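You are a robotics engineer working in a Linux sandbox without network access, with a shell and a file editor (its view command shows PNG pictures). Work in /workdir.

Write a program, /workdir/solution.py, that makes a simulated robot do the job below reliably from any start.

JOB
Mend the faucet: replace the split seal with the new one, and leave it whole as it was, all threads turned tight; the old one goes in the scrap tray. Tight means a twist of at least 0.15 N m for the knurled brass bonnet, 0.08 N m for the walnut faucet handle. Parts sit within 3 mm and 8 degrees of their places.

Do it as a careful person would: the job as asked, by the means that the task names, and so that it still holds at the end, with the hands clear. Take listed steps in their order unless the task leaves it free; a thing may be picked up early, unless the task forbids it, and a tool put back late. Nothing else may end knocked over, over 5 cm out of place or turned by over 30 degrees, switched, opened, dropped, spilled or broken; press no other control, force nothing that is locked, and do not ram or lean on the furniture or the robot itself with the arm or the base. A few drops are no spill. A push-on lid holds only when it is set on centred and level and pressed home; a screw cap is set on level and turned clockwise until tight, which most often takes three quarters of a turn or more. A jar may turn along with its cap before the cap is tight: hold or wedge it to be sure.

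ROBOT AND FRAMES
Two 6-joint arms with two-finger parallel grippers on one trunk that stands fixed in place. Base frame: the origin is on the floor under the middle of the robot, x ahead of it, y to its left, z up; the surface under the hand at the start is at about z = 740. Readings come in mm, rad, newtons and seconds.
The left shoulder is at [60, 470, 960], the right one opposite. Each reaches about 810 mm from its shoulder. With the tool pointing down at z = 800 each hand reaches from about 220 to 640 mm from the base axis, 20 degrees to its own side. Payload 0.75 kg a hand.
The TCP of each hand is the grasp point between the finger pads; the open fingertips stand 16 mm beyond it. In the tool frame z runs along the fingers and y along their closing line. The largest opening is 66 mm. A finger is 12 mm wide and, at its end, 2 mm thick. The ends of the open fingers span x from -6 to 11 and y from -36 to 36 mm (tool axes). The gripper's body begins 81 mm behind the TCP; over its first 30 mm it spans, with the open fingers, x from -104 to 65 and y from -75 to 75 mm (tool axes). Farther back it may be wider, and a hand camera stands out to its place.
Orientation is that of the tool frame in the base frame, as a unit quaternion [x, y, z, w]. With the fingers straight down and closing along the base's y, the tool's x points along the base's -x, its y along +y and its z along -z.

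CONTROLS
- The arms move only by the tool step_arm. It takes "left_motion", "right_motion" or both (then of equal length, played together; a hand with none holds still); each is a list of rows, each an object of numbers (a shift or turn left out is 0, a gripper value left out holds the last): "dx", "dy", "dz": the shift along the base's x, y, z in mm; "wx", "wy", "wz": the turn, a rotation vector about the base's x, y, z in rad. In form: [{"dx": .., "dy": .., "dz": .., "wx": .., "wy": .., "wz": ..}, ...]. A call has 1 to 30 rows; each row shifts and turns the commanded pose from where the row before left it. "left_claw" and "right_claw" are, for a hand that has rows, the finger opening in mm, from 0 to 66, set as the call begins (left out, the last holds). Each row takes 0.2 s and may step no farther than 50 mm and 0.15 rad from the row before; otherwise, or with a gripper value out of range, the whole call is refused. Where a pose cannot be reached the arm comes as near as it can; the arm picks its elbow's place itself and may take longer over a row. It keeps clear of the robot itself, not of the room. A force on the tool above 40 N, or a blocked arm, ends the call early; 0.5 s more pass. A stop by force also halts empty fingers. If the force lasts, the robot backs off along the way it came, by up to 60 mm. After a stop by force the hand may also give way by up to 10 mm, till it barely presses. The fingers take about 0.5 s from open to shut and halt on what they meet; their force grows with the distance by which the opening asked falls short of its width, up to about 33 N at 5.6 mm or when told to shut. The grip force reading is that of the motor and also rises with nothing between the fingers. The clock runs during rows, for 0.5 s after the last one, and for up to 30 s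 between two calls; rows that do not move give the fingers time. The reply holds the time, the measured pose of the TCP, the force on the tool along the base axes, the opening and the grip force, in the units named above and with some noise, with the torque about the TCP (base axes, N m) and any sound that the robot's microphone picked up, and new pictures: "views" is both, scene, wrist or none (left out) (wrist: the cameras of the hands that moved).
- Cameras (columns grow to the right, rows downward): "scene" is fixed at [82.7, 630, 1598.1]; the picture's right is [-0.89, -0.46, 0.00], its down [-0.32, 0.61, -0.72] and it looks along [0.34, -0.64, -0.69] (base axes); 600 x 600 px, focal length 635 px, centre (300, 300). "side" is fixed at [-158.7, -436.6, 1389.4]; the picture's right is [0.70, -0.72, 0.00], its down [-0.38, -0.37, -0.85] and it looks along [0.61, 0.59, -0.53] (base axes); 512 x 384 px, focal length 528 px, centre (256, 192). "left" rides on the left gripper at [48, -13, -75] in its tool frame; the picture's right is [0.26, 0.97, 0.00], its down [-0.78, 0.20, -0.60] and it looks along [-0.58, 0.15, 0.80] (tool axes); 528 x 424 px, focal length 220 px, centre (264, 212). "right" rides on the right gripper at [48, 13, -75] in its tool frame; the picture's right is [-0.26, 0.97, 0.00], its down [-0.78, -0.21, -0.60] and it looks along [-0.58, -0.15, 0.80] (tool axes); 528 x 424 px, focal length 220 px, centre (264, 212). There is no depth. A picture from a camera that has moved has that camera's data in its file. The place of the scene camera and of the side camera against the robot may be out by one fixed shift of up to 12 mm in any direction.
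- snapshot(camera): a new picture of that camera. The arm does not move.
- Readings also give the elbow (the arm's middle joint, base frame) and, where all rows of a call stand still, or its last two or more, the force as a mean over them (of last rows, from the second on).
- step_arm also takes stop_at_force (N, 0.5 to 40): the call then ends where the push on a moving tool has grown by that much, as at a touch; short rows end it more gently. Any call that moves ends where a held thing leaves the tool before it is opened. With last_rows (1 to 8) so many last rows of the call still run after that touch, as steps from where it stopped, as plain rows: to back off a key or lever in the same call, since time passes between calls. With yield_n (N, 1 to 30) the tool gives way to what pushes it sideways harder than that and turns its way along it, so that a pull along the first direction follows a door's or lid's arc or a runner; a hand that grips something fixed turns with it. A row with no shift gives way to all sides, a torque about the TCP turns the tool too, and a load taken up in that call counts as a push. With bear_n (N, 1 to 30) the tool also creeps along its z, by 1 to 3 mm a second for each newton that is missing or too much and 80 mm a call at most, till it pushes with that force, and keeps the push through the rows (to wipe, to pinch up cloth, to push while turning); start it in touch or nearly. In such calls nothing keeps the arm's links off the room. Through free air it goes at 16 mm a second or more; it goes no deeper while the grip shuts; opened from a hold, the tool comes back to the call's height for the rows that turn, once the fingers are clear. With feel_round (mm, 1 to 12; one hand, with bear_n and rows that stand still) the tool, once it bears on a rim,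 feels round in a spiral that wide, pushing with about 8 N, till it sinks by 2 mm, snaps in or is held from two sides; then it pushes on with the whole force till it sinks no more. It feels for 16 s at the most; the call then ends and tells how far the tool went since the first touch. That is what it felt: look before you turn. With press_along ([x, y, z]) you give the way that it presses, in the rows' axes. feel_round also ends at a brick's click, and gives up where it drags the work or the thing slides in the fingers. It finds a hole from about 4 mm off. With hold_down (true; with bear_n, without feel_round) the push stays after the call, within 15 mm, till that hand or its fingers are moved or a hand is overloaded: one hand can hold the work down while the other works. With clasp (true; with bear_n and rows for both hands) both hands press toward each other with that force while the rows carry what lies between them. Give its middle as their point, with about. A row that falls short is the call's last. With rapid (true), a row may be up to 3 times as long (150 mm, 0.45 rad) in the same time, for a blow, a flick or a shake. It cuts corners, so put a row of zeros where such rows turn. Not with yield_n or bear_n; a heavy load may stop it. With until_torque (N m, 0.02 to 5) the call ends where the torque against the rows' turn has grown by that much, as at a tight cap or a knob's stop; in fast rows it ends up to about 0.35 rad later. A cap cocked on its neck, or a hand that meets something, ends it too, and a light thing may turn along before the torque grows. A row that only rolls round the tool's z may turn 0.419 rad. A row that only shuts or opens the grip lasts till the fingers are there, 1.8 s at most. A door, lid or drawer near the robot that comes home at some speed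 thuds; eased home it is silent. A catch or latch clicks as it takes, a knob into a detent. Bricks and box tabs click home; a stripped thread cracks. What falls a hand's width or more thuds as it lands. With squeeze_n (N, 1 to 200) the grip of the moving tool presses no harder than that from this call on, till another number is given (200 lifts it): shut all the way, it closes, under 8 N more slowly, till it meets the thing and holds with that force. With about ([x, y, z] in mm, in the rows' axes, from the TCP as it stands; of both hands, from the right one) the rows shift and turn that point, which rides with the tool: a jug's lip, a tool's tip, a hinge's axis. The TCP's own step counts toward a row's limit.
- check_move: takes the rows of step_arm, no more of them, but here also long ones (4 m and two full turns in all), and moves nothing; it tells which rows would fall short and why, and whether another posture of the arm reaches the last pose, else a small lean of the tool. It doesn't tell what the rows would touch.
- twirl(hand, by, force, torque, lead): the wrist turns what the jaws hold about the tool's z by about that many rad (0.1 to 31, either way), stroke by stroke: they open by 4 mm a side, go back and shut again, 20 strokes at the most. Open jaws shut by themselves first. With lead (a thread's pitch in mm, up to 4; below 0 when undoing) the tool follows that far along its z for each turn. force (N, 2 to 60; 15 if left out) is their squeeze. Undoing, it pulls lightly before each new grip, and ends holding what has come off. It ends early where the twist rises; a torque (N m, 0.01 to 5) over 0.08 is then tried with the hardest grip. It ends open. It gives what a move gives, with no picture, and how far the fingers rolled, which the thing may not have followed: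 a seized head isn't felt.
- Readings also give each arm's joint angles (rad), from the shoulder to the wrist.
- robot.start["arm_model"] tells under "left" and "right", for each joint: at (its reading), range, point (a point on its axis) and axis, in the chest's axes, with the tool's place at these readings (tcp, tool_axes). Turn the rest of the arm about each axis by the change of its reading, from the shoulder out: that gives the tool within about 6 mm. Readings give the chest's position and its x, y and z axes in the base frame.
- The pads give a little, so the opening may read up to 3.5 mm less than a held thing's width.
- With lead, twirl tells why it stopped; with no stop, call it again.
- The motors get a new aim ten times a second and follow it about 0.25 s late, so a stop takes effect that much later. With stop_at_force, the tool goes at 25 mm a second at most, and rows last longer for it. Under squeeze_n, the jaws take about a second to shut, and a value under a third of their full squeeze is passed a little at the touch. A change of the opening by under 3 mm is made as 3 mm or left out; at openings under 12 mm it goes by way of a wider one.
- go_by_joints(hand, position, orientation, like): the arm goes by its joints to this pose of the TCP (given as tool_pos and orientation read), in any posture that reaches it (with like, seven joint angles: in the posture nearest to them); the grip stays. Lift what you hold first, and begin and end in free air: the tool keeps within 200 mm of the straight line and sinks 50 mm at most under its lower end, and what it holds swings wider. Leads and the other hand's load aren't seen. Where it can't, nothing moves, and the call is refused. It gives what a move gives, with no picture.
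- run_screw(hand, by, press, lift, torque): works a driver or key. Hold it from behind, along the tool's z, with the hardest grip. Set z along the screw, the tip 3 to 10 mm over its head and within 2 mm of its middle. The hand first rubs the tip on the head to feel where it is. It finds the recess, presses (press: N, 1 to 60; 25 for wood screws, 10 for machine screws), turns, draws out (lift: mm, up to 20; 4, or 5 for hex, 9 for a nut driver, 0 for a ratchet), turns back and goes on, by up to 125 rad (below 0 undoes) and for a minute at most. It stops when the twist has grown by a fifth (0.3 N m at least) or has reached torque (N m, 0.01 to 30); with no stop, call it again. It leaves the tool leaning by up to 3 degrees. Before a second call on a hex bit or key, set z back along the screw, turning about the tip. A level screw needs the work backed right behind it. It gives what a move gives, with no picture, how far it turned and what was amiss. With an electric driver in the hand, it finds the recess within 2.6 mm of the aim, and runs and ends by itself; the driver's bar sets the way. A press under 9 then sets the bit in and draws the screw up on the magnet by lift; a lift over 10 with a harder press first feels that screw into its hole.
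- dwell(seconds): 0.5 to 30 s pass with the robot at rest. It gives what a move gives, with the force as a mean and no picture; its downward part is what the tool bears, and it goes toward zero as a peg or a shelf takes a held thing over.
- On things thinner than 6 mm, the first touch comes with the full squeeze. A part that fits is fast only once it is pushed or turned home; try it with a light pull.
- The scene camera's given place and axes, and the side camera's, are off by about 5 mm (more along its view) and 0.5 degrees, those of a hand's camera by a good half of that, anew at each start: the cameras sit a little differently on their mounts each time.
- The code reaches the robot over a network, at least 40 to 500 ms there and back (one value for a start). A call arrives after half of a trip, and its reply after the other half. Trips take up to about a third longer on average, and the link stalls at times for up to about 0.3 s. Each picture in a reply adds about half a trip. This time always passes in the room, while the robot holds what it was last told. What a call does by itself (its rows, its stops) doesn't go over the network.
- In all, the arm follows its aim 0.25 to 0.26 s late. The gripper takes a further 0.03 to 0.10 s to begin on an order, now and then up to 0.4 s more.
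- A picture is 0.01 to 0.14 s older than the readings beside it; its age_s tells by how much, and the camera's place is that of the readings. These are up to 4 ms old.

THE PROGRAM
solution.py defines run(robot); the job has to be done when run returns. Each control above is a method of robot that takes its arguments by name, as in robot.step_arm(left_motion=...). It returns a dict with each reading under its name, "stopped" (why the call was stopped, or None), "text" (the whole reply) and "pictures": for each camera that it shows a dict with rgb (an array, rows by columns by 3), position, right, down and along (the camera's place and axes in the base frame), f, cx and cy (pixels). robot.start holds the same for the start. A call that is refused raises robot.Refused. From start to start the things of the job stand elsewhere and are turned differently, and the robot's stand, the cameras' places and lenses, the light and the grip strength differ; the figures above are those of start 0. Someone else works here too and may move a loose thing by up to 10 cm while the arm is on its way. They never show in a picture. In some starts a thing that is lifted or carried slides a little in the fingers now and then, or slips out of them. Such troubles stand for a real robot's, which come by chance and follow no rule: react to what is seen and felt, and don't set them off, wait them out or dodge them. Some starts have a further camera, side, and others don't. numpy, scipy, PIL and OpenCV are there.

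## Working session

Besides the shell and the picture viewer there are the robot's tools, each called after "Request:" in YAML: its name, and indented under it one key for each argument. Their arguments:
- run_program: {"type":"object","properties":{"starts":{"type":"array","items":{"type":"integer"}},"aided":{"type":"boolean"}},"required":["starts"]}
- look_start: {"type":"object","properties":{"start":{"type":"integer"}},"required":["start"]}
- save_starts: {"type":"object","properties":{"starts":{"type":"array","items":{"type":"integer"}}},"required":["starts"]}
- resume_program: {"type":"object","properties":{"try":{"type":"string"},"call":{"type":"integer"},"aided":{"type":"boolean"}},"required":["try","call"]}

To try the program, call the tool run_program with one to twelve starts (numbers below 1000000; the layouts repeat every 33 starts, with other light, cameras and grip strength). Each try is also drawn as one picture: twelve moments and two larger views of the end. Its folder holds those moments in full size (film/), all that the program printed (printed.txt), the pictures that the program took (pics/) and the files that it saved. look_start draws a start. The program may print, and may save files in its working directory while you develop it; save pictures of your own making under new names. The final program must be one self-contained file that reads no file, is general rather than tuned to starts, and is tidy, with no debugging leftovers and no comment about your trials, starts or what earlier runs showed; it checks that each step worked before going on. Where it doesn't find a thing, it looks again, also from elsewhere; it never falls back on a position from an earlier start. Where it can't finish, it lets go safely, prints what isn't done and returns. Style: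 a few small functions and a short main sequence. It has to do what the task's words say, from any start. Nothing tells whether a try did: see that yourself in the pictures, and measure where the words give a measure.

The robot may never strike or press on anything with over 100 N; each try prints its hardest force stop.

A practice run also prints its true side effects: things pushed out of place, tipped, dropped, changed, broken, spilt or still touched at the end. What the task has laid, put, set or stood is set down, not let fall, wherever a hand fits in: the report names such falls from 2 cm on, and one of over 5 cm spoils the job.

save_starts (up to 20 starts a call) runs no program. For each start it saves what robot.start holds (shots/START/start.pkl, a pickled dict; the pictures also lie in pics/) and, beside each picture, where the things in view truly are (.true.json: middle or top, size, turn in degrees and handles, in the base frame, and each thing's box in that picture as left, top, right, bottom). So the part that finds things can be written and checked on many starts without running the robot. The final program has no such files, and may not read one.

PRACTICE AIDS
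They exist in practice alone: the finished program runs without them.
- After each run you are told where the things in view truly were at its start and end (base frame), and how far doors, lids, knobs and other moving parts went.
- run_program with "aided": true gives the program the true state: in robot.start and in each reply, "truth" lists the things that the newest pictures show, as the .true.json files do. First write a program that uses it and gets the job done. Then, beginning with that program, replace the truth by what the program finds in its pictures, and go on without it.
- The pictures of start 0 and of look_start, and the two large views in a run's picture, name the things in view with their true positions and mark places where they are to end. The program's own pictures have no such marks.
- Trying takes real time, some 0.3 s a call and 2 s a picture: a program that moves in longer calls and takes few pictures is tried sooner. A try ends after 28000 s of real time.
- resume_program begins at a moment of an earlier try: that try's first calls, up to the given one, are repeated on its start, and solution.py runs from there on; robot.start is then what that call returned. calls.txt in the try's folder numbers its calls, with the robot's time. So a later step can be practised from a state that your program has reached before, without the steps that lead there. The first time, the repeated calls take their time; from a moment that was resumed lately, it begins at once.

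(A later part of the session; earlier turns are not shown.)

```bash
cd /workdir && cat src/40_faucet* src/50_table*
```

```text
# ---------------------------------------------------------------- finding the faucet, calibrating the arms

# Rods (from, to, radius) that cover the faucet: body, spout, bonnet, handle and the upright.
FAUCET_RODS = [((45, 0, 78), (-28, 0, 78), 17), ((-25, 0, 75), (-48, 0, 30), 9), ((0, 0, 80), (0, 0, 122), 18),
               ((0, 0, 120), (0, 0, 200), 17), ((54, -12, 0), (54, -12, 90), 14), ((54, 12, 0), (54, 12, 90), 14)]


def on_plate(points, margin=0):
    """Which points lie over the faucet's foot plate or its two tabs."""
    x, y = points[..., 0], abs(points[..., 1])
    return (abs(x - 5) < 55 + margin) & (y < 45 + margin) | (abs(x) < 12 + margin) & (y < 67 + margin)


def on_marks(points, margin=0):
    """Which points lie over the plate's white label or its two bolts."""
    x, y = points[..., 0], abs(points[..., 1])
    return (abs(x + 39) < 8 + margin) & (y < 35 + margin) | (np.hypot(x, y - 57) < 4.5 + margin)


def behind_faucet(eye, points):
    rays = unit(points - eye)
    balls = np.concatenate([np.linspace([*a, radius], [*b, radius], 8) for a, b, radius in FAUCET_RODS])
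    ways = balls[:, :3] - eye
    return ((ways ** 2).sum(1) - (rays @ ways.T) ** 2 < balls[:, 3] ** 2).any(-1)


def finger_edges(width):
    """The outline of both fingers near their tips, in the tool's frame."""
    edges = []
    for s in (-1, 1):
        y = s * (width / 2 + 0.07)
        edges += [line([7.0, y, TIP], [0.2, y, TIP], [0, -s / 2, 1], 8),
                  line([-2.02, y + s * 0.18, 14], [-9.54, y + s * 2.21, -8], [-1, -s, 0], 16),
                  line([9.08, y + s * 3.13, 13], [13.38, y + s * 12.14, -8], [1, 0, 1], 16)]
    return np.concatenate(edges)


def plate_edges(eye):
    """The edges of the faucet's dark foot plate, its label and its bolts that show from this place."""
    edges = []

    def side(a, b, outward, count, top):
        z = 2.2 if np.dot(eye[:2] - a, outward) > 0 else top
        edges.append(line([*a, z], [*b, z], [*outward, 0], count))
    side((-50, -45), (-50, 45), (-1, 0), 30, 6.9)
    for s in (-1, 1):
        side((60, s * 24), (60, s * 45), (1, 0), 7, 6.9)
        side((-50, s * 45), (-16, s * 45), (0, s), 13, 6.9)
        side((16, s * 45), (60, s * 45), (0, s), 13, 6.9)
        side((-12, s * 67.1), (12, s * 67.1), (0, s), 8, 3.5)
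        side((s * 12.2, 49), (s * 12.2, 67), (s, 0), 6, 3.5)
        side((s * 12.2, -49), (s * 12.2, -67), (s, 0), 6, 3.5)
        edges += [line([-47.5, s * 35.4, 8.8], [-30.6, s * 35.4, 8.8], [0, -s, 0], 6),
                  line([-39.05 + s * 8.43, -35.4, 8.8], [-39.05 + s * 8.43, 35.4, 8.8], [-s, 0, 0], 24),
                  rim([0, s * 56.95, 6.5], 4.4, 10, -1)]
    edges = np.concatenate(edges)
    return edges[~behind_faucet(eye, edges[:, 0])]


def match_plate(view, low, high, angles):
    """Search a part of the table for the foot plate. Gives the score and the plate's frame."""
    places = grid(np.arange(low[0] - 80, high[0] + 81, 2), np.arange(low[1] - 80, high[1] + 81, 2), [6])[:, :, 0]
    image = sample(view.rgb, view.project(places), 130.0)
    around = grid(np.arange(-80, 81, 2), np.arange(-80, 81, 2), [0])[:, :, 0]
    best = (0.0, np.eye(4))
    for angle in angles:
        turned = around @ turn([0, 0, angle])
        x, y = turned[..., 0], turned[..., 1]
        pattern = np.where(on_plate(turned)[..., None], (75, 85, 90), (230, 180, 115)).astype(np.float32)
        pattern[on_marks(turned)] = 255
        mask = on_plate(turned, 10) & (x < 45) & ((abs(y) > 16) | (x < -52))
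        score = cv2.matchTemplate(image, pattern, cv2.TM_CCOEFF_NORMED, mask=mask.astype(np.float32))
        score[~(np.abs(score) <= 1)] = 0
        i, j = np.unravel_index(score.argmax(), score.shape)
        if score[i, j] > best[0]:
            best = (score[i, j], frame(turn([0, 0, angle]), places[i + 40, j + 40] * [1, 1, 0]))
    return best


def fit_plate(view, pose, reaches=(5, 3, 2, 2)):
    """Fit the camera's pose to the plate's edges and note them in the view. Gives the pose, or None."""
    red = np.float32(view.rgb[..., 0])
    for reach in reaches:
        marks = mark(view, red, plate_edges(pose[:3, 3]), reach, 35, pose)
        if len(marks[0]) < 80:
            return None
        step = robust_fit(lambda x: misfit(view, marks, shifted(x) @ pose), [10] * 3 + [0.1] * 3, scale=0.12 * reach)
        pose = shifted(step) @ pose
    agreed = np.abs(misfit(view, marks, pose)) < 0.5
    note('plate', agreed.sum(), len(agreed)) #D
    if agreed.sum() < 80 or agreed.mean() < 0.75:
        return None
    view.marks = tuple(m[agreed] for m in marks)
    return pose


def fit_fingers(arm, views):
    """The fingers stay put in the pictures, so the brightest of these shows their outline."""
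    view = arm.finger_view = copy.copy(views[0])
    red = np.max([v.rgb[..., 0] for v in views], 0)
    errors = arm.errors.copy()

    def mount(shift):
        errors[11:14] = shift
        return arm.camera_mount(errors)
    shift = np.zeros(3)
    for reach in (16, 10, 6, 4, 2, 2):
        view.marks = mark(view, red, finger_edges(view.width), reach, 35, mount(shift))
        shift = robust_fit(lambda x: misfit(view, view.marks, mount(x)), ERROR_SPREAD[11:14], shift, 0.15 * reach)
    agreed = np.abs(misfit(view, view.marks, mount(shift))) < 1
    note('fingers', shift, agreed.sum()) #D
    if agreed.sum() < 50:
        raise Trouble("the fingers do not show in the %s camera" % arm.hand)


def fit_errors(arm, scale=0.3):
    """Find the reading errors that explain all pictures of the plate and of the fingers."""
    def residuals(e):
        mount = arm.camera_mount(e)
        misfits = [misfit(v, v.marks, arm.tool(v.q, e) @ mount) for v in arm.plate_views]
        if arm.finger_view:
            misfits += [misfit(arm.finger_view, arm.finger_view.marks, mount)] * 2
        return np.concatenate(misfits) + e[17]
    for s in (10.0, scale):
        arm.errors = robust_fit(residuals, ERROR_SPREAD, arm.errors, s)
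    note('errors', len(arm.plate_views), 'med', np.median(np.abs(residuals(arm.errors))), arm.errors[:3], arm.errors[3:11] * 57.3, arm.errors[11:14], arm.errors[14:17] * 57.3) #D


def learn_from(arm, view):
    """Add a picture to the arm's calibration, if it shows the plate."""
    pose = fit_plate(view, view.pose) if len(arm.plate_views) > 3 else None
    if pose is None:
        plate = match_plate(view, (-40, -40), (40, 40), np.radians([-8, -4, 0, 4, 8]))[1]
        pose = fit_plate(view, inverse(plate) @ view.pose)
    if pose is not None:
        arm.plate_views.append(view)
        fit_errors(arm)
        view.pose = arm.tool(view.q) @ arm.camera_mount()
    return pose is not None


def find_faucet(left, right):
    """Look round with the left hand till the plate shows, and put both arms into the faucet's frame."""
    lookouts = [(280, 170, 304, 0.3, 0), (300, 60, 304, 0.8, 0.1), (300, 280, 304, 0.3, 0), (250, 120, 314, -0.4, 0)]
    for angles in (range(-12, 13, 4), range(0, 360, 6)):
        for pose in lookouts:
            left.move(pose)
            view = left.look()
            score, plate = match_plate(view, (230, -150), (620, 380), np.radians(angles))
            note('match', score, plate[:2, 3]) #D
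            if score > 0.45 and fit_plate(view, inverse(plate) @ view.pose) is not None:
                for arm in (left, right):
                    arm.base = inverse(plate) @ arm.base
                left.plate_views.append(view)
                fit_errors(left)
                return view
    raise Trouble("the faucet is nowhere to be seen")


def calibrate(arm):
    """Look at the plate from several poses. Gives the pictures."""
    out = unit(np.r_[-arm.shoulder()[:2], 0])
    across = np.array([-out[1], out[0], 0])
    least = max(0, norm(arm.shoulder()[:2]) - 600)
    views = []
    for back, aside, height, yaw, tilt in [(90, 0, 254, -0.9, 0), (70, -50, 254, 0.9, 0), (100, 60, 254, 1.8, 0),
                                           (90, 50, 244, 0, 0.3), (150, 50, 154, -0.3, 0), (150, -50, 154, 0.3, 0),
                                           (120, 0, 244, 0, -0.15)]:
        pose = np.r_[across * aside * arm.side - out * (back + least), yaw * arm.side, tilt] + [0, 0, height, 0, 0]
        if arm.reaches(pose):
            arm.move(pose)
            views.append(arm.look())
            learn_from(arm, views[-1])
    if len(arm.plate_views) < 3:
        raise Trouble("the %s camera sees too little of the faucet" % arm.hand)
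    fit_fingers(arm, views)
    fit_errors(arm)
    for view in views:
        view.pose = arm.tool(view.q) @ arm.camera_mount()
    return views



# ---------------------------------------------------------------- the table

CELL = 4.0
CELLS = grid(np.arange(-330, 261, CELL), np.arange(-520, 441, CELL), [0])[:, :, 0]
PLATE, PLATE_TOP, BOARD_TOP = on_plate(CELLS, 7), 7.5, 12.0
PLATE_MARKS = on_marks(CELLS, 8)
TRAY_HALF, TRAY_FLOOR, TRAY_RIM = np.array([60, 45]), 4.0, 26.0
DECK_FRONT, DECK_TOP = 116.0, 95.0  # the robot's own stand, before its shoulders and over the table
LEAFLET_TOP = 270.0
SURE = 0.3  # the least score of a fit that is believed
# Boxes (low corner, high corner, widens with the opening) that cover a hand, in the tool's frame.
HAND_BOXES = [((-7, -4, -5), (12, 4, TIP), 1), ((-18, -18, -50), (27, 18, -5), 1), ((-18, -38, -81), (20, 38, -50), 1),
              ((-28, -75, -112), (24, 75, -81), 0), ((-42, -40, -230), (42, 40, -112), 0),
              ((-105, -25, -135), (-28, 25, -88), 0), ((20, -28, -92), (62, 28, -62), 0)]


def hand_points(width):
    points = []
    for low, high, widens in HAND_BOXES:
        spread = np.array([0, widens * width / 2, 0])
        sides = [np.linspace(a, b, int((b - a) / 13) + 2) for a, b in zip(low - spread, high + spread)]
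        points.append(grid(*sides).reshape(-1, 3))
    return np.concatenate(points)


def rod_points(a, b, radius):
    way = unit(np.subtract(b, a))
    first = unit(np.cross(way, [0.1, 1, 0.1]))
    ring = circle(10) @ np.array([first, np.cross(way, first), way]) * radius
    return (np.linspace(a, b, int(norm(np.subtract(b, a)) / 7) + 2)[:, None] + ring).reshape(-1, 3)


def near(place, radius):
    return norm(CELLS[..., :2] - place[:2], axis=-1) < radius


def from_above(view, image, height):
    """The picture laid onto the cells of the table, at a height over them."""
    return sample(image, view.project(CELLS + [0, 0, height]), 0)


def mean_round(cells, outer, inner=-1):
    distance = norm(grid(*[np.arange(-9, 10) * CELL] * 2), axis=-1)
    ring = ((distance <= outer) & (distance > inner)).astype(np.float32)
    return cv2.filter2D(cells, -1, ring / ring.sum())


def traces(view, part, height):
    """How much each cell looks as if the part rested on it and were that high."""
    like, around = likeness(view, part.colour), (part.radius + 17, part.radius + 8)
    low, high = [from_above(view, like, share * height) for share in (0.4, 0.9)]
    wood = mean_round(from_above(view, is_wood(tones(view)), 0.4 * height), *around)
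    inside = np.minimum(mean_round(low, part.radius - 1), mean_round(high, part.radius - 1))
    patches = ndimage.label(inside > 0.15)[0]
    small = np.bincount(patches.ravel())[patches] * CELL ** 2 < 8 * part.radius * (part.height + 2 * part.radius)
    shown = ~behind_faucet(view.pose[:3, 3], CELLS + [0, 0, 0.9 * height]) & ~(PLATE_MARKS & (part.colour is WHITE))
    return inside * (1 - mean_round(high, *around)) * (0.3 + 0.7 * wood) * (small & shown)


def find_tray(views):
    """The frame of the tray's floor, or None."""
    blue, wood = np.sum([[from_above(v, image, 18) for image in (likeness(v, BLUE), is_wood(tones(v)))] for v in views], 0)
    blue = (blue - 0.5 * wood) / np.maximum(blue + wood, 1)
    around, best = grid(*[np.arange(-20, 21) * CELL] * 2, [0])[:, :, 0], (0.6, None)
    for angle in np.radians(range(0, 180, 6)):
        beyond = (np.abs(around @ turn([0, 0, angle]))[..., :2] - TRAY_HALF).max(-1)
        shape = (beyond < 0) - 0.5 * ((beyond > 2) & (beyond < 12))
        score = cv2.filter2D(blue, -1, (shape / (beyond < 0).sum()).astype(np.float32))
        if score.max() > best[0]:
            best = (score.max(), frame(turn([0, 0, angle]), CELLS.reshape(-1, 3)[score.argmax()] + [0, 0, TRAY_FLOOR]))
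    note('tray', best[0], best[1] is not None and best[1][:2, 3], 'truly', true_at('scrap tray')) #D
    return best[1]


class Table:
    """What is known of the table: bare wood, the tray, the loose parts' frames, and the heights of those on the stem."""

    def __init__(self, views, shoulder):
        self.deck = CELLS[..., 0] < shoulder[0] + DECK_FRONT
        self.votes, self.places, self.lost, self.tray = np.zeros(PLATE.shape), {}, {}, find_tray(views)
        self.stem = {part: part.seat for part in (OLD_SEAL, RING, BONNET, HANDLE)}
        self.add(views)
        pale = ndimage.binary_closing(self.votes < 0, np.ones((7, 7))) & ~self.tray_cells(16)
        self.leaflet = ndimage.binary_opening(pale & (CELLS[..., 0] > 66) & (CELLS[..., 1] > -240), np.ones((10, 10)))

    def add(self, views):
        """Each picture votes for the cells that show wood, and against those that show something pale."""
        for view in views:
            wood = is_wood(tones(view))
            self.votes += from_above(view, np.where(wood, 1, -1.0 * (tones(view)[..., 0] > -0.2)), 0)
        return views

    def bare(self):
        return ndimage.binary_opening(self.votes > 0.5, np.ones((3, 3))) & ~PLATE & ~self.leaflet & ~self.deck

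    def top(self):
        """The cells that lie well within the table's edges."""
        patches = ndimage.label(self.bare())[0]
        largest = np.argwhere(patches == 1 + np.bincount(patches.ravel())[1:].argmax())
        hull = cv2.fillConvexPoly(np.zeros(PLATE.shape, np.uint8), cv2.convexHull(np.int32(largest[:, ::-1])), 1)
        return ndimage.binary_erosion(hull, iterations=2)

    def tray_cells(self, margin):
        if self.tray is None:
            return np.zeros(PLATE.shape, bool)
        return (np.abs(carry(inverse(self.tray), CELLS)[..., :2]) < TRAY_HALF + margin).all(-1)

    def floors(self, place):
        """The heights at which a part may rest at this place. What is not bare table may be the peg board."""
        if self.tray_cells(-8)[near(place, 4)].any():
            return [TRAY_FLOOR]
        if on_plate(place):
            return [PLATE_TOP]
        return [0] if (self.bare() | PLATE)[near(place, 30)].mean() > 0.8 else [0, BOARD_TOP]

    def lose(self, part, place):
        """The part is not, or no longer, at this place, but it is likely to be near it."""
        self.places.pop(part, None)
        self.stem.pop(part, None)
        self.lost.setdefault(part, []).append(place * [1, 1, 0])

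    def fit(self, views, part, place, any_way):
        """The score and frame of a part that rests near this place, standing or any way up."""
        rests = [T for z in self.floors(place) for T in part.rests(np.r_[place[:2], z])[:None if any_way else 1]]
        score, T = fit_resting(views, part, rests)
        note('find', part.name, 'guess', place[:2], 'score', score, part.middle(T), 'axis', T[:3, 2], 'truly', true_at(part)) #D
        return score, T

    def finds(self, views, part, any_way=False):
        """The frames of what looks like the part in these pictures, the likeliest first.

        The farther from where it was lost, and the oftener it was sought in vain at a spot, the better it has to show.
        """
        heights = [part.height] + [2 * part.radius] * any_way
        maps = np.array([np.max([traces(view, part, height) for height in heights], 0) for view in views])
        likely = ndimage.binary_dilation(self.bare(), iterations=6) & ~PLATE | self.tray_cells(0)
        total = maps.sum(0) * np.maximum(likely, 0.5 * any_way) * (self.top() & ~self.leaflet)
        for other, T in self.places.items():
            total[near(other.middle(T), other.radius + 6)] = 0
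        lost, fits = self.lost.get(part, []), []
        while total.max() > 0.08 and len(fits) < 3:
            guess = CELLS.reshape(-1, 3)[total.argmax()]
            score, T = self.fit([views[maps[:, near(guess, 8)].sum(1).argmax()]], part, guess, any_way)
            score *= 0.6 + 0.4 * max([0] + [1 - norm(guess - place) / 400 for place in lost[:1]])
            score *= 0.8 ** sum(norm((part.middle(T) - place)[:2]) < 15 for place in lost[1:])
            fits.append((score, total.max(), T))
            total[near(guess, 20) | near(part.middle(T), (part.radius + 0.5 * part.height) * any_way)] = 0
        return [T for score, _, T in sorted(fits, key=lambda fit: -fit[0] * fit[1] ** 0.3) if score > 0.8 * SURE]

    def confirm(self, view, part):
        """See whether a part is about where it is thought to be. Notes its frame and gives by how much it is off."""
        was = self.places[part]
        score, T = fit_resting([view], part, [was])
        off = norm(part.middle(T) - part.middle(was)) if score > SURE * (1 if was[2, 2] > 0.9 else 0.6) else np.inf
        note('find', part.name, 'guess', part.middle(was)[:2], 'score', score, part.middle(T), 'axis', T[:3, 2], 'truly', true_at(part)) #D
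        self.places[part] = T
        if off > 15:
            self.lose(part, part.middle(was))
        return off

    def obstacles(self, but=None):
        """Points on all that a hand must not meet, but for the part that it is to take.

        What is not wood is taken as low. Close to that part it may be the part itself, and is only shunned.
        """
        covered, heights, floor = ~self.bare() & ~PLATE & ~self.tray_cells(16), np.full(PLATE.shape, 30.0), 0
        for part, T in self.places.items():
            covered &= ~near(part.middle(T), 22)
            if part is but:
                floor = T[2, 3] - part.depth(np.arccos(T[2, 2].clip(-1, 1)))
                heights[near(part.middle(T), 50 + 0.3 * part.height)] = floor - 6
        covered = ndimage.binary_opening(covered, np.ones((2, 2)))
        heights[self.leaflet] = np.minimum(np.cumsum(self.leaflet, 0) * CELL * 2.8, LEAFLET_TOP)[self.leaflet]
        heights[self.deck] = DECK_TOP
        points = [CELLS[self.tray_cells(2) & ~self.tray_cells(-6)] + [0, 0, z] for z in (TRAY_RIM / 2, TRAY_RIM)]
        points += [rod_points(*rod) for rod in FAUCET_RODS[:2] + FAUCET_RODS[4:] + [((0, 0, 80), (0, 0, STEM_TOP), 11)]]
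        parts = [(part, frame(np.eye(3), [0, 0, z])) for part, z in self.stem.items()] + list(self.places.items())
        points += [rod_points(T[:3, 3], carry(T, [0, 0, part.height]), part.radius) for part, T in parts if part is not but]
        points = np.concatenate(points + [CELLS[on_plate(CELLS, -2)] + [0, 0, 3]])
        return cKDTree(np.r_[points[points[:, 2] > floor + 1], np.c_[CELLS[covered][:, :2], heights[covered]]])


# ---------------------------------------------------------------- choosing poses

YAWS = np.linspace(-2.8, 2.8, 17)
ANY_TILT = (0, 0.12, -0.12, 0.25, -0.25, 0.38, -0.38, 0.5, 0.6, 0.7, -0.5, -0.6)


def ways_to_take(arm, part, T, tilts):
    """The choices (effort, pose, tool's point) for taking a part at T.

    A lying one is taken across its axis, at any place along it, or failing that by its ends if it is as long as thick.
    """
    lean, axis = np.arccos(T[2, 2].clip(-1, 1)), turn([0, 0, -arm.bearing(T[:3, 3])]) @ T[:3, 2]
    grips = [(0, yaw, lean, 0, 0) for yaw in YAWS]
    if np.sin(lean) > 0.5:
        grips = [(0.3 * lower, np.arctan2(way * axis[1], way * axis[0]), -way * lean, lower, 0)
                 for way in (1, -1) for lower in np.arange(0, 0.7 * part.level, 15)]
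        grips += [(150, np.arctan2(way * axis[0], -way * axis[1]), 0, part.level, way * part.height / 2)
                  for way in (1, -1) if part.fills(part.height)]
    return [(effort + 25 * abs(tilt - lean) + 2 * abs(yaw), np.r_[T[:3, 3], yaw, tilt], part.point(tilt, lean, lower) + [0, aside, 0])
            for tilt in tilts for effort, yaw, lean, lower, aside in grips]


def ways_to_leave(arm, place, leans):
    """The choices for setting the held part down at a place, leaning by one of these angles."""
    return [(60 * abs(lean) + 2 * abs(yaw), np.r_[place + [0, 0, arm.held.depth(lean)], yaw, arm.upright + lean], arm.point)
            for lean in leans for yaw in YAWS if abs(arm.upright + lean) < 1.6]


def plan(arm, choices, obstacles, width=50):
    """The easiest of the choices that the hand can come down to, clear of all things. Gives (pose, point) or None."""
    best, hand = (np.inf, None), hand_points(width)
    for effort, pose, point in sorted(choices, key=lambda choice: choice[0]):
        if effort >= best[0]:
            break
        points = carry(arm.frame_of(pose, point), hand)
        gaps = obstacles.query(np.r_[points, points + [0, 0, 50]], distance_upper_bound=25)[0]
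        gap = min(gaps.min(), points[hand[:, 2] < -55, 2].min(), 25)
        cost, beyond = effort + 1.5 * (25 - gap), np.r_[8 * unit(pose[:2] - arm.shoulder()[:2]), 0, 0, 0]
        if gap > 6 and cost < best[0] and all(arm.reaches(pose + beyond + rise * UP, point) for rise in (0, 50)):
            best = (cost, (pose.copy(), point))
    return best[1]


def free_spot(table, arm, leans, next_arm, tilts):
    """A bare spot near the faucet where one arm can leave its part and the next can take it at one of the tilts."""
    gap = ndimage.distance_transform_edt(table.bare() & ~table.tray_cells(4)) * CELL
    cost = 0.25 * norm(CELLS, axis=-1) + 1.5 * np.maximum(60 - gap, 0) + np.maximum(CELLS[..., 0], 0)
    cost[(gap < 24) | near(np.zeros(2), 105)] = np.inf
    for part, T in table.places.items():
        away = norm((CELLS - part.middle(T))[..., :2], axis=-1) - 0.3 * part.height * (T[2, 2] < 0.5)
        cost += np.maximum(95 - away, 0) + np.where(away < 42, np.inf, 0)
    for user in (arm, next_arm):
        reach = norm(CELLS[..., :2] - user.shoulder()[:2], axis=-1)
        cost += np.maximum(reach - (500 if arm is next_arm else 570), 0) + np.maximum(340 - reach, 0)
    part, obstacles = arm.held, table.obstacles()
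    for _ in range(16):
        spot = CELLS.reshape(-1, 3)[cost.argmin()]
        users = (arm, ways_to_leave(arm, spot, leans)), (next_arm, ways_to_take(next_arm, part, frame(np.eye(3), spot), tilts))
        if np.isfinite(cost.min()) and all(plan(user, choices, obstacles, part.opening) for user, choices in users):
            return spot
        cost[near(spot, 22)] = np.inf
    return None
```

```bash
cd /workdir && cat src/60_handling*
```

```text
# ---------------------------------------------------------------- getting about

class Job:
    """Both arms, the one of them that is at work, and the table."""

    def __init__(self, robot):
        self.left, self.right, self.table = Arm(robot, "left"), Arm(robot, "right"), None
        self.arm = self.left

    def other(self, arm):
        return self.right if arm is self.left else self.left

    def nearest(self, T):
        return sorted((self.left, self.right), key=lambda arm: norm(arm.shoulder() - T[:3, 3]))


def within_reach(arm, pose):
    """The pose, drawn toward the middle of the arm's reach as far as it has to be."""
    pose = np.array(pose, float)
    for _ in range(60):
        way = pose[:2] - arm.shoulder()[:2]
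        outward = np.r_[6 * unit(way) * np.sign(norm(way) - 380), 0, 0, 0]
        if arm.reaches(pose + outward):
            break
        pose = (pose - outward) * [1, 1, 1, 0.99, 0.98]
    return pose


def travel(job, pose):
    """Go to a pose. Unless it is close by, the way leads over the faucet, and over the leaflet if it comes near that."""
    arm, table = job.arm, job.table
    corners = [arm.pose(arm.goal), pose]
    if norm((pose - corners[0])[:2]) > 25 or abs(pose - corners[0])[3] > 0.5:
        tops = [STEM_TOP] + [z + part.height for part, z in table.stem.items()]
        tops += [LEAFLET_TOP for between in np.linspace(*corners, 8) if table.leaflet[near(between, 45)].any()]
        height = max(tops) + 20 + max(TIP - arm.point[2], 0)
        corners[1:1] = [p + max(height - p[2], 0) * UP for p in corners]
    way = [between for a, b in zip(corners, corners[1:])
           for between in np.linspace(a, b, int(max(norm((b - a)[:3]) / 45, abs(b - a)[3] / 0.26)) + 2)[1:]]
    arm.move(*[within_reach(arm, between) for between in way[:-1]], pose)


def rest(job):
    arm = job.arm
    arm.point = FINGERTIPS
    travel(job, np.r_[arm.shoulder()[:2] + [200, -70 * arm.side], 300, 0, 0])


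def use(job, arm):
    """Hand the work to an arm. The other one gets out of its way."""
    if job.arm is not arm:
        rest(job)
        job.arm = arm
    if arm.finger_view is None:
        tag('survey') #D
        job.table.add(calibrate(arm))


def seek(job, name, find):
    """Look from one place after another till find(pictures) gives something."""
    tag('seek ' + name) #D
    for arm in [job.arm] if job.arm.held else [job.arm, job.other(job.arm)]:
        for reach, bearing, yaw in ((380, 1.1, 0), (260, 1.3, 0), (330, 0.5, 0), (500, 1.1, 1.6), (500, 0.6, -1.6), (300, -0.2, 0)):
            use(job, arm)
            if not arm.held:
                arm.claw(60)
                arm.point = FINGERTIPS
            place = arm.shoulder() + turn([0, 0, -bearing * arm.side]) @ [reach, 0, 20]
            travel(job, within_reach(arm, [*place, yaw * arm.side, 0]))
            found = find(job.table.add([arm.look()]))
            if found is not None:
                return found
    raise Trouble("the %s is nowhere to be seen" % name)


def examine(job, part, T):
    """Look closely from two sides at what seems to be a lost part. Gives its frame, or None."""
    table, views = job.table, []
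    arm, place = job.nearest(T)[0], part.middle(T) * [1, 1, 0]
    use(job, arm)
    tag('examine ' + part.name) #D
    arm.claw(60)
    arm.point = FINGERTIPS
    for side in (-1, 1):
        choices = [(0.3 * z + 9 * abs(yaw - side) + 25 * abs(tilt), np.r_[place + [0, 0, z], yaw, tilt], FINGERTIPS)
                   for z in (part.height + 45, 125, 165, 230) for yaw in YAWS for tilt in (0, 0.3, 0.6)]
        choice = plan(arm, choices, table.obstacles(), 60)
        if choice:
            travel(job, choice[0])
            views.append(arm.look())
    score, T = table.fit(views, part, place, any_way=True) if views else (0, None)
    if score > SURE:
        return T
    table.lose(part, place)
    return None


def locate(job, part):
    """The frame of a loose part, which is sought if it is not known."""
    def find(views):
        examined = (examine(job, part, T) for T in job.table.finds(views, part, any_way=True))
        return next((T for T in examined if T is not None), None)
    if part not in job.table.places:
        job.table.places[part] = seek(job, part.name, find)
    return job.table.places[part]


# ---------------------------------------------------------------- taking and leaving

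def grip(arm, part, T):
    """Shut the fingers on a part at the frame T."""
    arm.claw(0, part.force)
    arm.work_with(T)
    note('grip', part.name, 'point', arm.point, 'upright', arm.upright, 'truly', true_at(part)) #D
    if not part.fills(arm.width):
        raise Trouble("the fingers missed the " + part.name)


def check_hold(arm):
    """See how far the part has slid in the fingers, and work with that from now on. Gives the picture.

    Only the washers, which the very fingertips hold, and parts taken lying are likely to tip in them as well.
    """
    part, view = arm.held, arm.look()
    squash = min(1.0, (arm.width + 1) / (2 * part.radius))
    guess = arm.tool(view.q) @ frame(DOWN @ turn([0, arm.upright, 0]) * [1, squash, 1], arm.point)
    score, T = fit_part([view], part, guess, part.spread(0.8, 2.5) * [1, 0.5, 1, 1, 1, 1])
    _D = np.linalg.inv(guess) @ T; note('hold', part.name, score, _D[:3, 3], 'at', T[:3, 3], 'truly', true_at(part)) #D
    if not part.torque or abs(arm.upright) > 0.75:
        other, tipped = fit_part([view], part, guess, part.spread(2, 3, 0.2) * [1, 0.2, 1, 0.1, 1, 1])
        if other > 1.12 * score:
            score, T = other, tipped
            note('SHIFTED', score, T[:3, 2], T[:3, 3]) #D
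    if not part.fills(arm.width) or score < 0.5 * SURE:
        raise Trouble("the %s does not show in the fingers" % part.name)
    arm.work_with(arm.tool(arm.q) @ inverse(arm.tool(view.q)) @ T)
    return view


def let_go(arm, opening, lift=48):
    """Open the fingers and lift them off the part."""
    arm.ease()
    arm.claw(opening)
    arm.held = None
    arm.move(within_reach(arm, arm.pose(arm.goal) + lift * UP))


def sight(job, part, allowed):
    """See the part's frame. It may be no farther than allowed from where it was thought to be."""
    if job.table.confirm(*job.table.add([job.arm.look()]), part) > allowed:
        raise Trouble("the %s is not where it was" % part.name)
    return job.table.places[part]


def pick_up(job, part, arm, tilts):
    """Take a part from the table: with this arm at one of the tilts if that can be done, else in any way.

    A part that has to be taken by its ends is only moved to where the hand gets at its sides.
    """
    table, T = job.table, locate(job, part)
    for arm, tilts in [(arm, tilts if T[2, 2] > 0.9 else ANY_TILT)] + [(a, ANY_TILT) for a in job.nearest(T)]:
        if arm.finger_view is None:
            use(job, arm)
        choice = plan(arm, ways_to_take(arm, part, T, tilts), table.obstacles(but=part), part.opening)
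        if choice:
            break
    else:
        table.lose(part, part.middle(T))
        raise Trouble("no hand gets at the " + part.name)
    use(job, arm)
    tag('pick ' + part.name) #D
    arm.claw(part.opening)
    pose, arm.point = choice
    travel(job, pose + 50 * UP)
    pose[:3] = sight(job, part, 15)[:3, 3]
    arm.approach(pose, 0.9, 0.9)
    T = sight(job, part, 3.5)
    table.lose(part, part.middle(T))
    by_ends = abs(arm.point[1]) > 1
    grip(arm, part, frame(np.eye(3), part.middle(T) - [0, 0, part.radius]) if by_ends else T)
    arm.held, table.lost[part], table.votes[near(part.middle(T), 24) & (T[2, 3] < 1)] = part, [], 2
    arm.move(arm.pose(arm.goal) + 30 * UP)
    check_hold(arm)
    if by_ends:
        set_down(job, arm, ANY_TILT)
        table.lose(part, arm.pose()[:3])


def lower(job, place, leans, still_free):
    """Set the held part down at a place by touch, after still_free(picture) has had a last look at that."""
    arm, part = job.arm, job.arm.held
    choice = plan(arm, ways_to_leave(arm, place, leans), job.table.obstacles(), part.opening)
    if not choice:
        raise Trouble("the %s hand cannot set the %s down there" % (arm.hand, part.name))
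    pose = choice[0]
    for over in (np.r_[place + [0, 0, 110], pose[3], pose[4].clip(0, 0.3)], pose + 30 * UP):
        travel(job, within_reach(arm, over))
        if not still_free(check_hold(arm)):
            raise Trouble("the place for the %s has changed" % part.name)
    pose[2] = place[2] + part.depth(pose[4] - arm.upright)
    arm.approach(pose + 7 * UP, 2.5, 2.5)
    for depth in range(2, 24, 3):
        if arm.move(pose - depth * UP)[2] < -1.5:
            break
    note('set', part.name, arm.pose(), 'upright', arm.upright, 'truly', true_at(part)) #D
    let_go(arm, part.opening)
    job.table.places[part] = frame(np.eye(3), place)
    job.table.confirm(arm.look(), part)


def set_down(job, next_arm, tilts):
    """Stand the held part on the table, or failing that lay it down, where the next arm can take it at these tilts."""
    arm, table, part = job.arm, job.table, job.arm.held
    tag('set ' + part.name) #D
    leaning = np.arange(-5, 6) / 5 * part.lean
    for leans in ([0], leaning, np.r_[leaning - np.pi / 2, leaning + np.pi / 2]):
        spot = free_spot(table, arm, leans, next_arm, tilts)
        if spot is not None:
            break
    else:
        raise Trouble("there is no room on the table for the " + part.name)

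    def still_free(view):
        covered = from_above(view, ~is_wood(tones(view)), 0)[near(spot, 18)].mean()
        note('covered', covered) #D
        if covered > 0.25 and arm.pose()[2] > 80 and abs(arm.upright) < 0.75:
            table.votes[near(spot, 26)] = -9
            return False
        return True
    lower(job, spot, leans, still_free)
    if len(leans) > 1 or abs(arm.upright) > 0.8:
        table.lose(part, spot)


def fetch(job, part, arm, tilts):
    """Get a part into this hand at one of the tilts, by way of the table if it has to change hands or grip."""
    for _ in range(10):
        if part in job.table.stem:
            take_off(job, part)
        elif job.arm.held is not part:
            pick_up(job, part, arm, tilts)
        elif job.arm is arm and min(tilts) - 0.04 < arm.upright < max(tilts) + 0.04:
            return
        else:
            set_down(job, arm, tilts)
    raise Trouble("the %s does not come into the %s hand" % (part.name, arm.hand))


# ---------------------------------------------------------------- on the stem

def stance(arm, part):
    """The least tilt at which the hand can work a part on the stem, and how far it can then turn it each way."""
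    for tilt, span in [(0, 1.6), (0.15, 1.0), (0.25, 0.9), (0.35, 0.8), (0.45, 0.8)]:
        yaws = (-span, span) if part.torque else (0,)
        if all(arm.reaches((0, 0, STEM_TOP + 18, yaw, tilt), part.point(tilt), 0.78) for yaw in yaws):
            return tilt, span
    raise Trouble("the faucet is out of reach")


def see_on_stem(job, part):
    """Make sure that the part is on the stem, and correct its height if that is far off."""
    arm, stem, view = job.left, job.table.stem, job.left.look()
    learn_from(arm, view)
    fits = [fit_part([view], part, frame(np.eye(3), [0, 0, z]), part.spread(0.6, 2.5, 0.02 if z == part.seat else 0.12))
            for z in np.arange(part.seat, part.entry - 1, 7.0)]
    score, T = max(fits, key=lambda fit: fit[0] * (1.3 if fit[1][2, 3] < part.seat + 6 else 1))
    note('on stem', part.name, np.array([f[0] * 100 for f in fits]), T[:3, 3], 'thought', stem[part], 'truly', true_at(part)) #D
    if score < SURE:
        job.table.lose(part, np.zeros(3))
        raise Trouble("the %s is not on the stem" % part.name)
    if abs(T[2, 3] - stem[part]) > 6:
        stem[part] = max(T[2, 3], part.seat)


def reach_for(job, part):
    """Bring the open left hand over a part on the stem."""
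    arm = job.left
    use(job, arm)
    tilt = stance(arm, part)[0]
    note('stance', *stance(arm, part)) #D
    arm.claw(part.opening)
    arm.point = part.point(tilt)
    travel(job, np.array([0, 0, min(job.table.stem[part] + 45, STEM_TOP + 18), 0, tilt]))
    see_on_stem(job, part)


def grip_on_stem(job, part, yaw):
    """Bring the open fingers round a part on the stem, and shut them."""
    arm = job.left
    pose = np.array([0, 0, job.table.stem[part], yaw, stance(arm, part)[0]])
    arm.point = part.point(pose[4])
    arm.approach(pose, *((2, 1.5) if part.torque else (1.2, 0.7)))
    if not part.torque: arm.look() #D
    grip(arm, part, frame(np.eye(3), pose[:3]))


def slide(arm, end, most, wiggles=0):
    """Take the gripped part along the stem to a height, with at most that force. Tells whether it got there."""
    pose = arm.pose(arm.goal) * [0, 0, 1, 1, 0] + [0, 0, 0, 0, arm.upright]
    way = np.sign(end - arm.pose()[2])
    while way * (end - arm.pose()[2]) > 0:
        pose[2] += 5 * way
        lag = way * arm.move(pose)[2]
        pose[:2] = np.clip(pose[:2] - 0.4 * arm.pose()[:2], -4, 4)
        while (-way * arm.push > most or lag > 17) and way * (end - arm.pose()[2]) > 0:
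            if not wiggles:
                return False
            note('WIGGLE') #D
            wiggles, most = wiggles - 1, most + 2.5
            lag = way * arm.move(*[pose + np.r_[1.3 * c[:2], 0, -0.033 * i, 0] for i, c in enumerate(circle(6))], pose - [0, 0, 0, 0.2, 0])[2]
            pose[3] -= 0.2
    return True


def stroke(job, part, yaw, pull, torque):
    """Turn the gripped part to a yaw, pulling or pushing by so many mm, till the twist grows by the torque."""
    arm, stem = job.left, job.table.stem
    start = np.r_[0, 0, stem[part] + pull, arm.pose()[3], arm.upright]
    end = start + (yaw - start[3]) * np.array([0, 0, PITCH / (2 * np.pi), 1, 0])
    arm.move(start)
    arm.move(end, until_torque=torque)
    stem[part] = np.clip(stem[part] + (arm.pose()[3] - start[3]) * PITCH / (2 * np.pi), part.seat, part.seat + THREAD)
    note('stroke', part.name, start[3], arm.pose()[3], 'height', stem[part], 'truly', true_at(part)) #D


def unscrew(job, part):
    """Turn a part back, stroke by stroke, till it comes up with the hand."""
    arm, stem, span = job.left, job.table.stem, stance(job.left, part)[1]
    for _ in range(int(18 / span)):
        grip_on_stem(job, part, -span)
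        last = stem[part] + span * PITCH / np.pi > part.seat + THREAD - 0.6
        stroke(job, part, span, 8 * last, 0.2 if stem[part] > part.seat + 0.1 else 0.6)
        if (last or arm.stopped) and slide(arm, stem[part] + 9, 17):
            return
        let_go(arm, part.opening, 9)
    raise Trouble("the %s does not come loose" % part.name)


def tighten(job, part):
    """Screw the gripped part down, stroke by stroke, till the wrist feels more than the twist that it needs."""
    arm, span = job.left, stance(job.left, part)[1]
    tag('screw ' + part.name) #D
    for _ in range(int(20 / span)):
        stroke(job, part, -span, -2.5, part.torque)
        for _ in range(7 if arm.stopped else 0):
            if arm.pose(arm.goal)[3] < -span - 0.2:
                break
            arm.move((0, 0, job.table.stem[part], arm.pose(arm.goal)[3] - 0.07, arm.upright))
            if arm.twist > part.torque + 0.16:
                if job.table.stem[part] < part.seat + 1.5:
                    arm.move(arm.pose(arm.goal) - [0, 0, 0, 0.1, 0])
                    return
                note('TIGHT TOO SOON') #D
                break
        let_go(arm, part.opening, 9)
        grip_on_stem(job, part, span)
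    raise Trouble("the %s does not get tight" % part.name)


def take_off(job, part):
    """Take the topmost part off the stem."""
    arm = job.left
    tag('take ' + part.name) #D
    reach_for(job, part)
    if part.torque:
        unscrew(job, part)
    else:
        grip_on_stem(job, part, 0)
    if not slide(arm, STEM_TOP + 8, 14, 4) or not part.fills(arm.width):
        raise Trouble("the %s sticks on the stem" % part.name)
    arm.held = part
    del job.table.stem[part]
    check_hold(arm)


def put_on(job, part):
    """Bring the held part over the stem and slide it down. Tells whether it went; if not, it is lifted off again."""
    arm, end = job.left, part.seat + THREAD * bool(part.torque)
    tag('put ' + part.name) #D
    travel(job, np.array([0, 0, STEM_TOP + 14, 0, arm.upright]))
    learn_from(arm, check_hold(arm))
    for _ in range(3):
        point = arm.point
        arm.approach(np.array([0, 0, part.entry + 4, 0, arm.upright]), 0.6, 1.5)
        check_hold(arm)
        if norm((arm.point - point) * [1, 1, 0.3]) < 0.6:
            break
    if not slide(arm, end + 2.5, 9, 4):
        arm.look() #D
        arm.ease()
        slide(arm, STEM_TOP + 8, 14, 4)
        return False
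    arm.held, job.table.stem[part] = None, end
    return True
```

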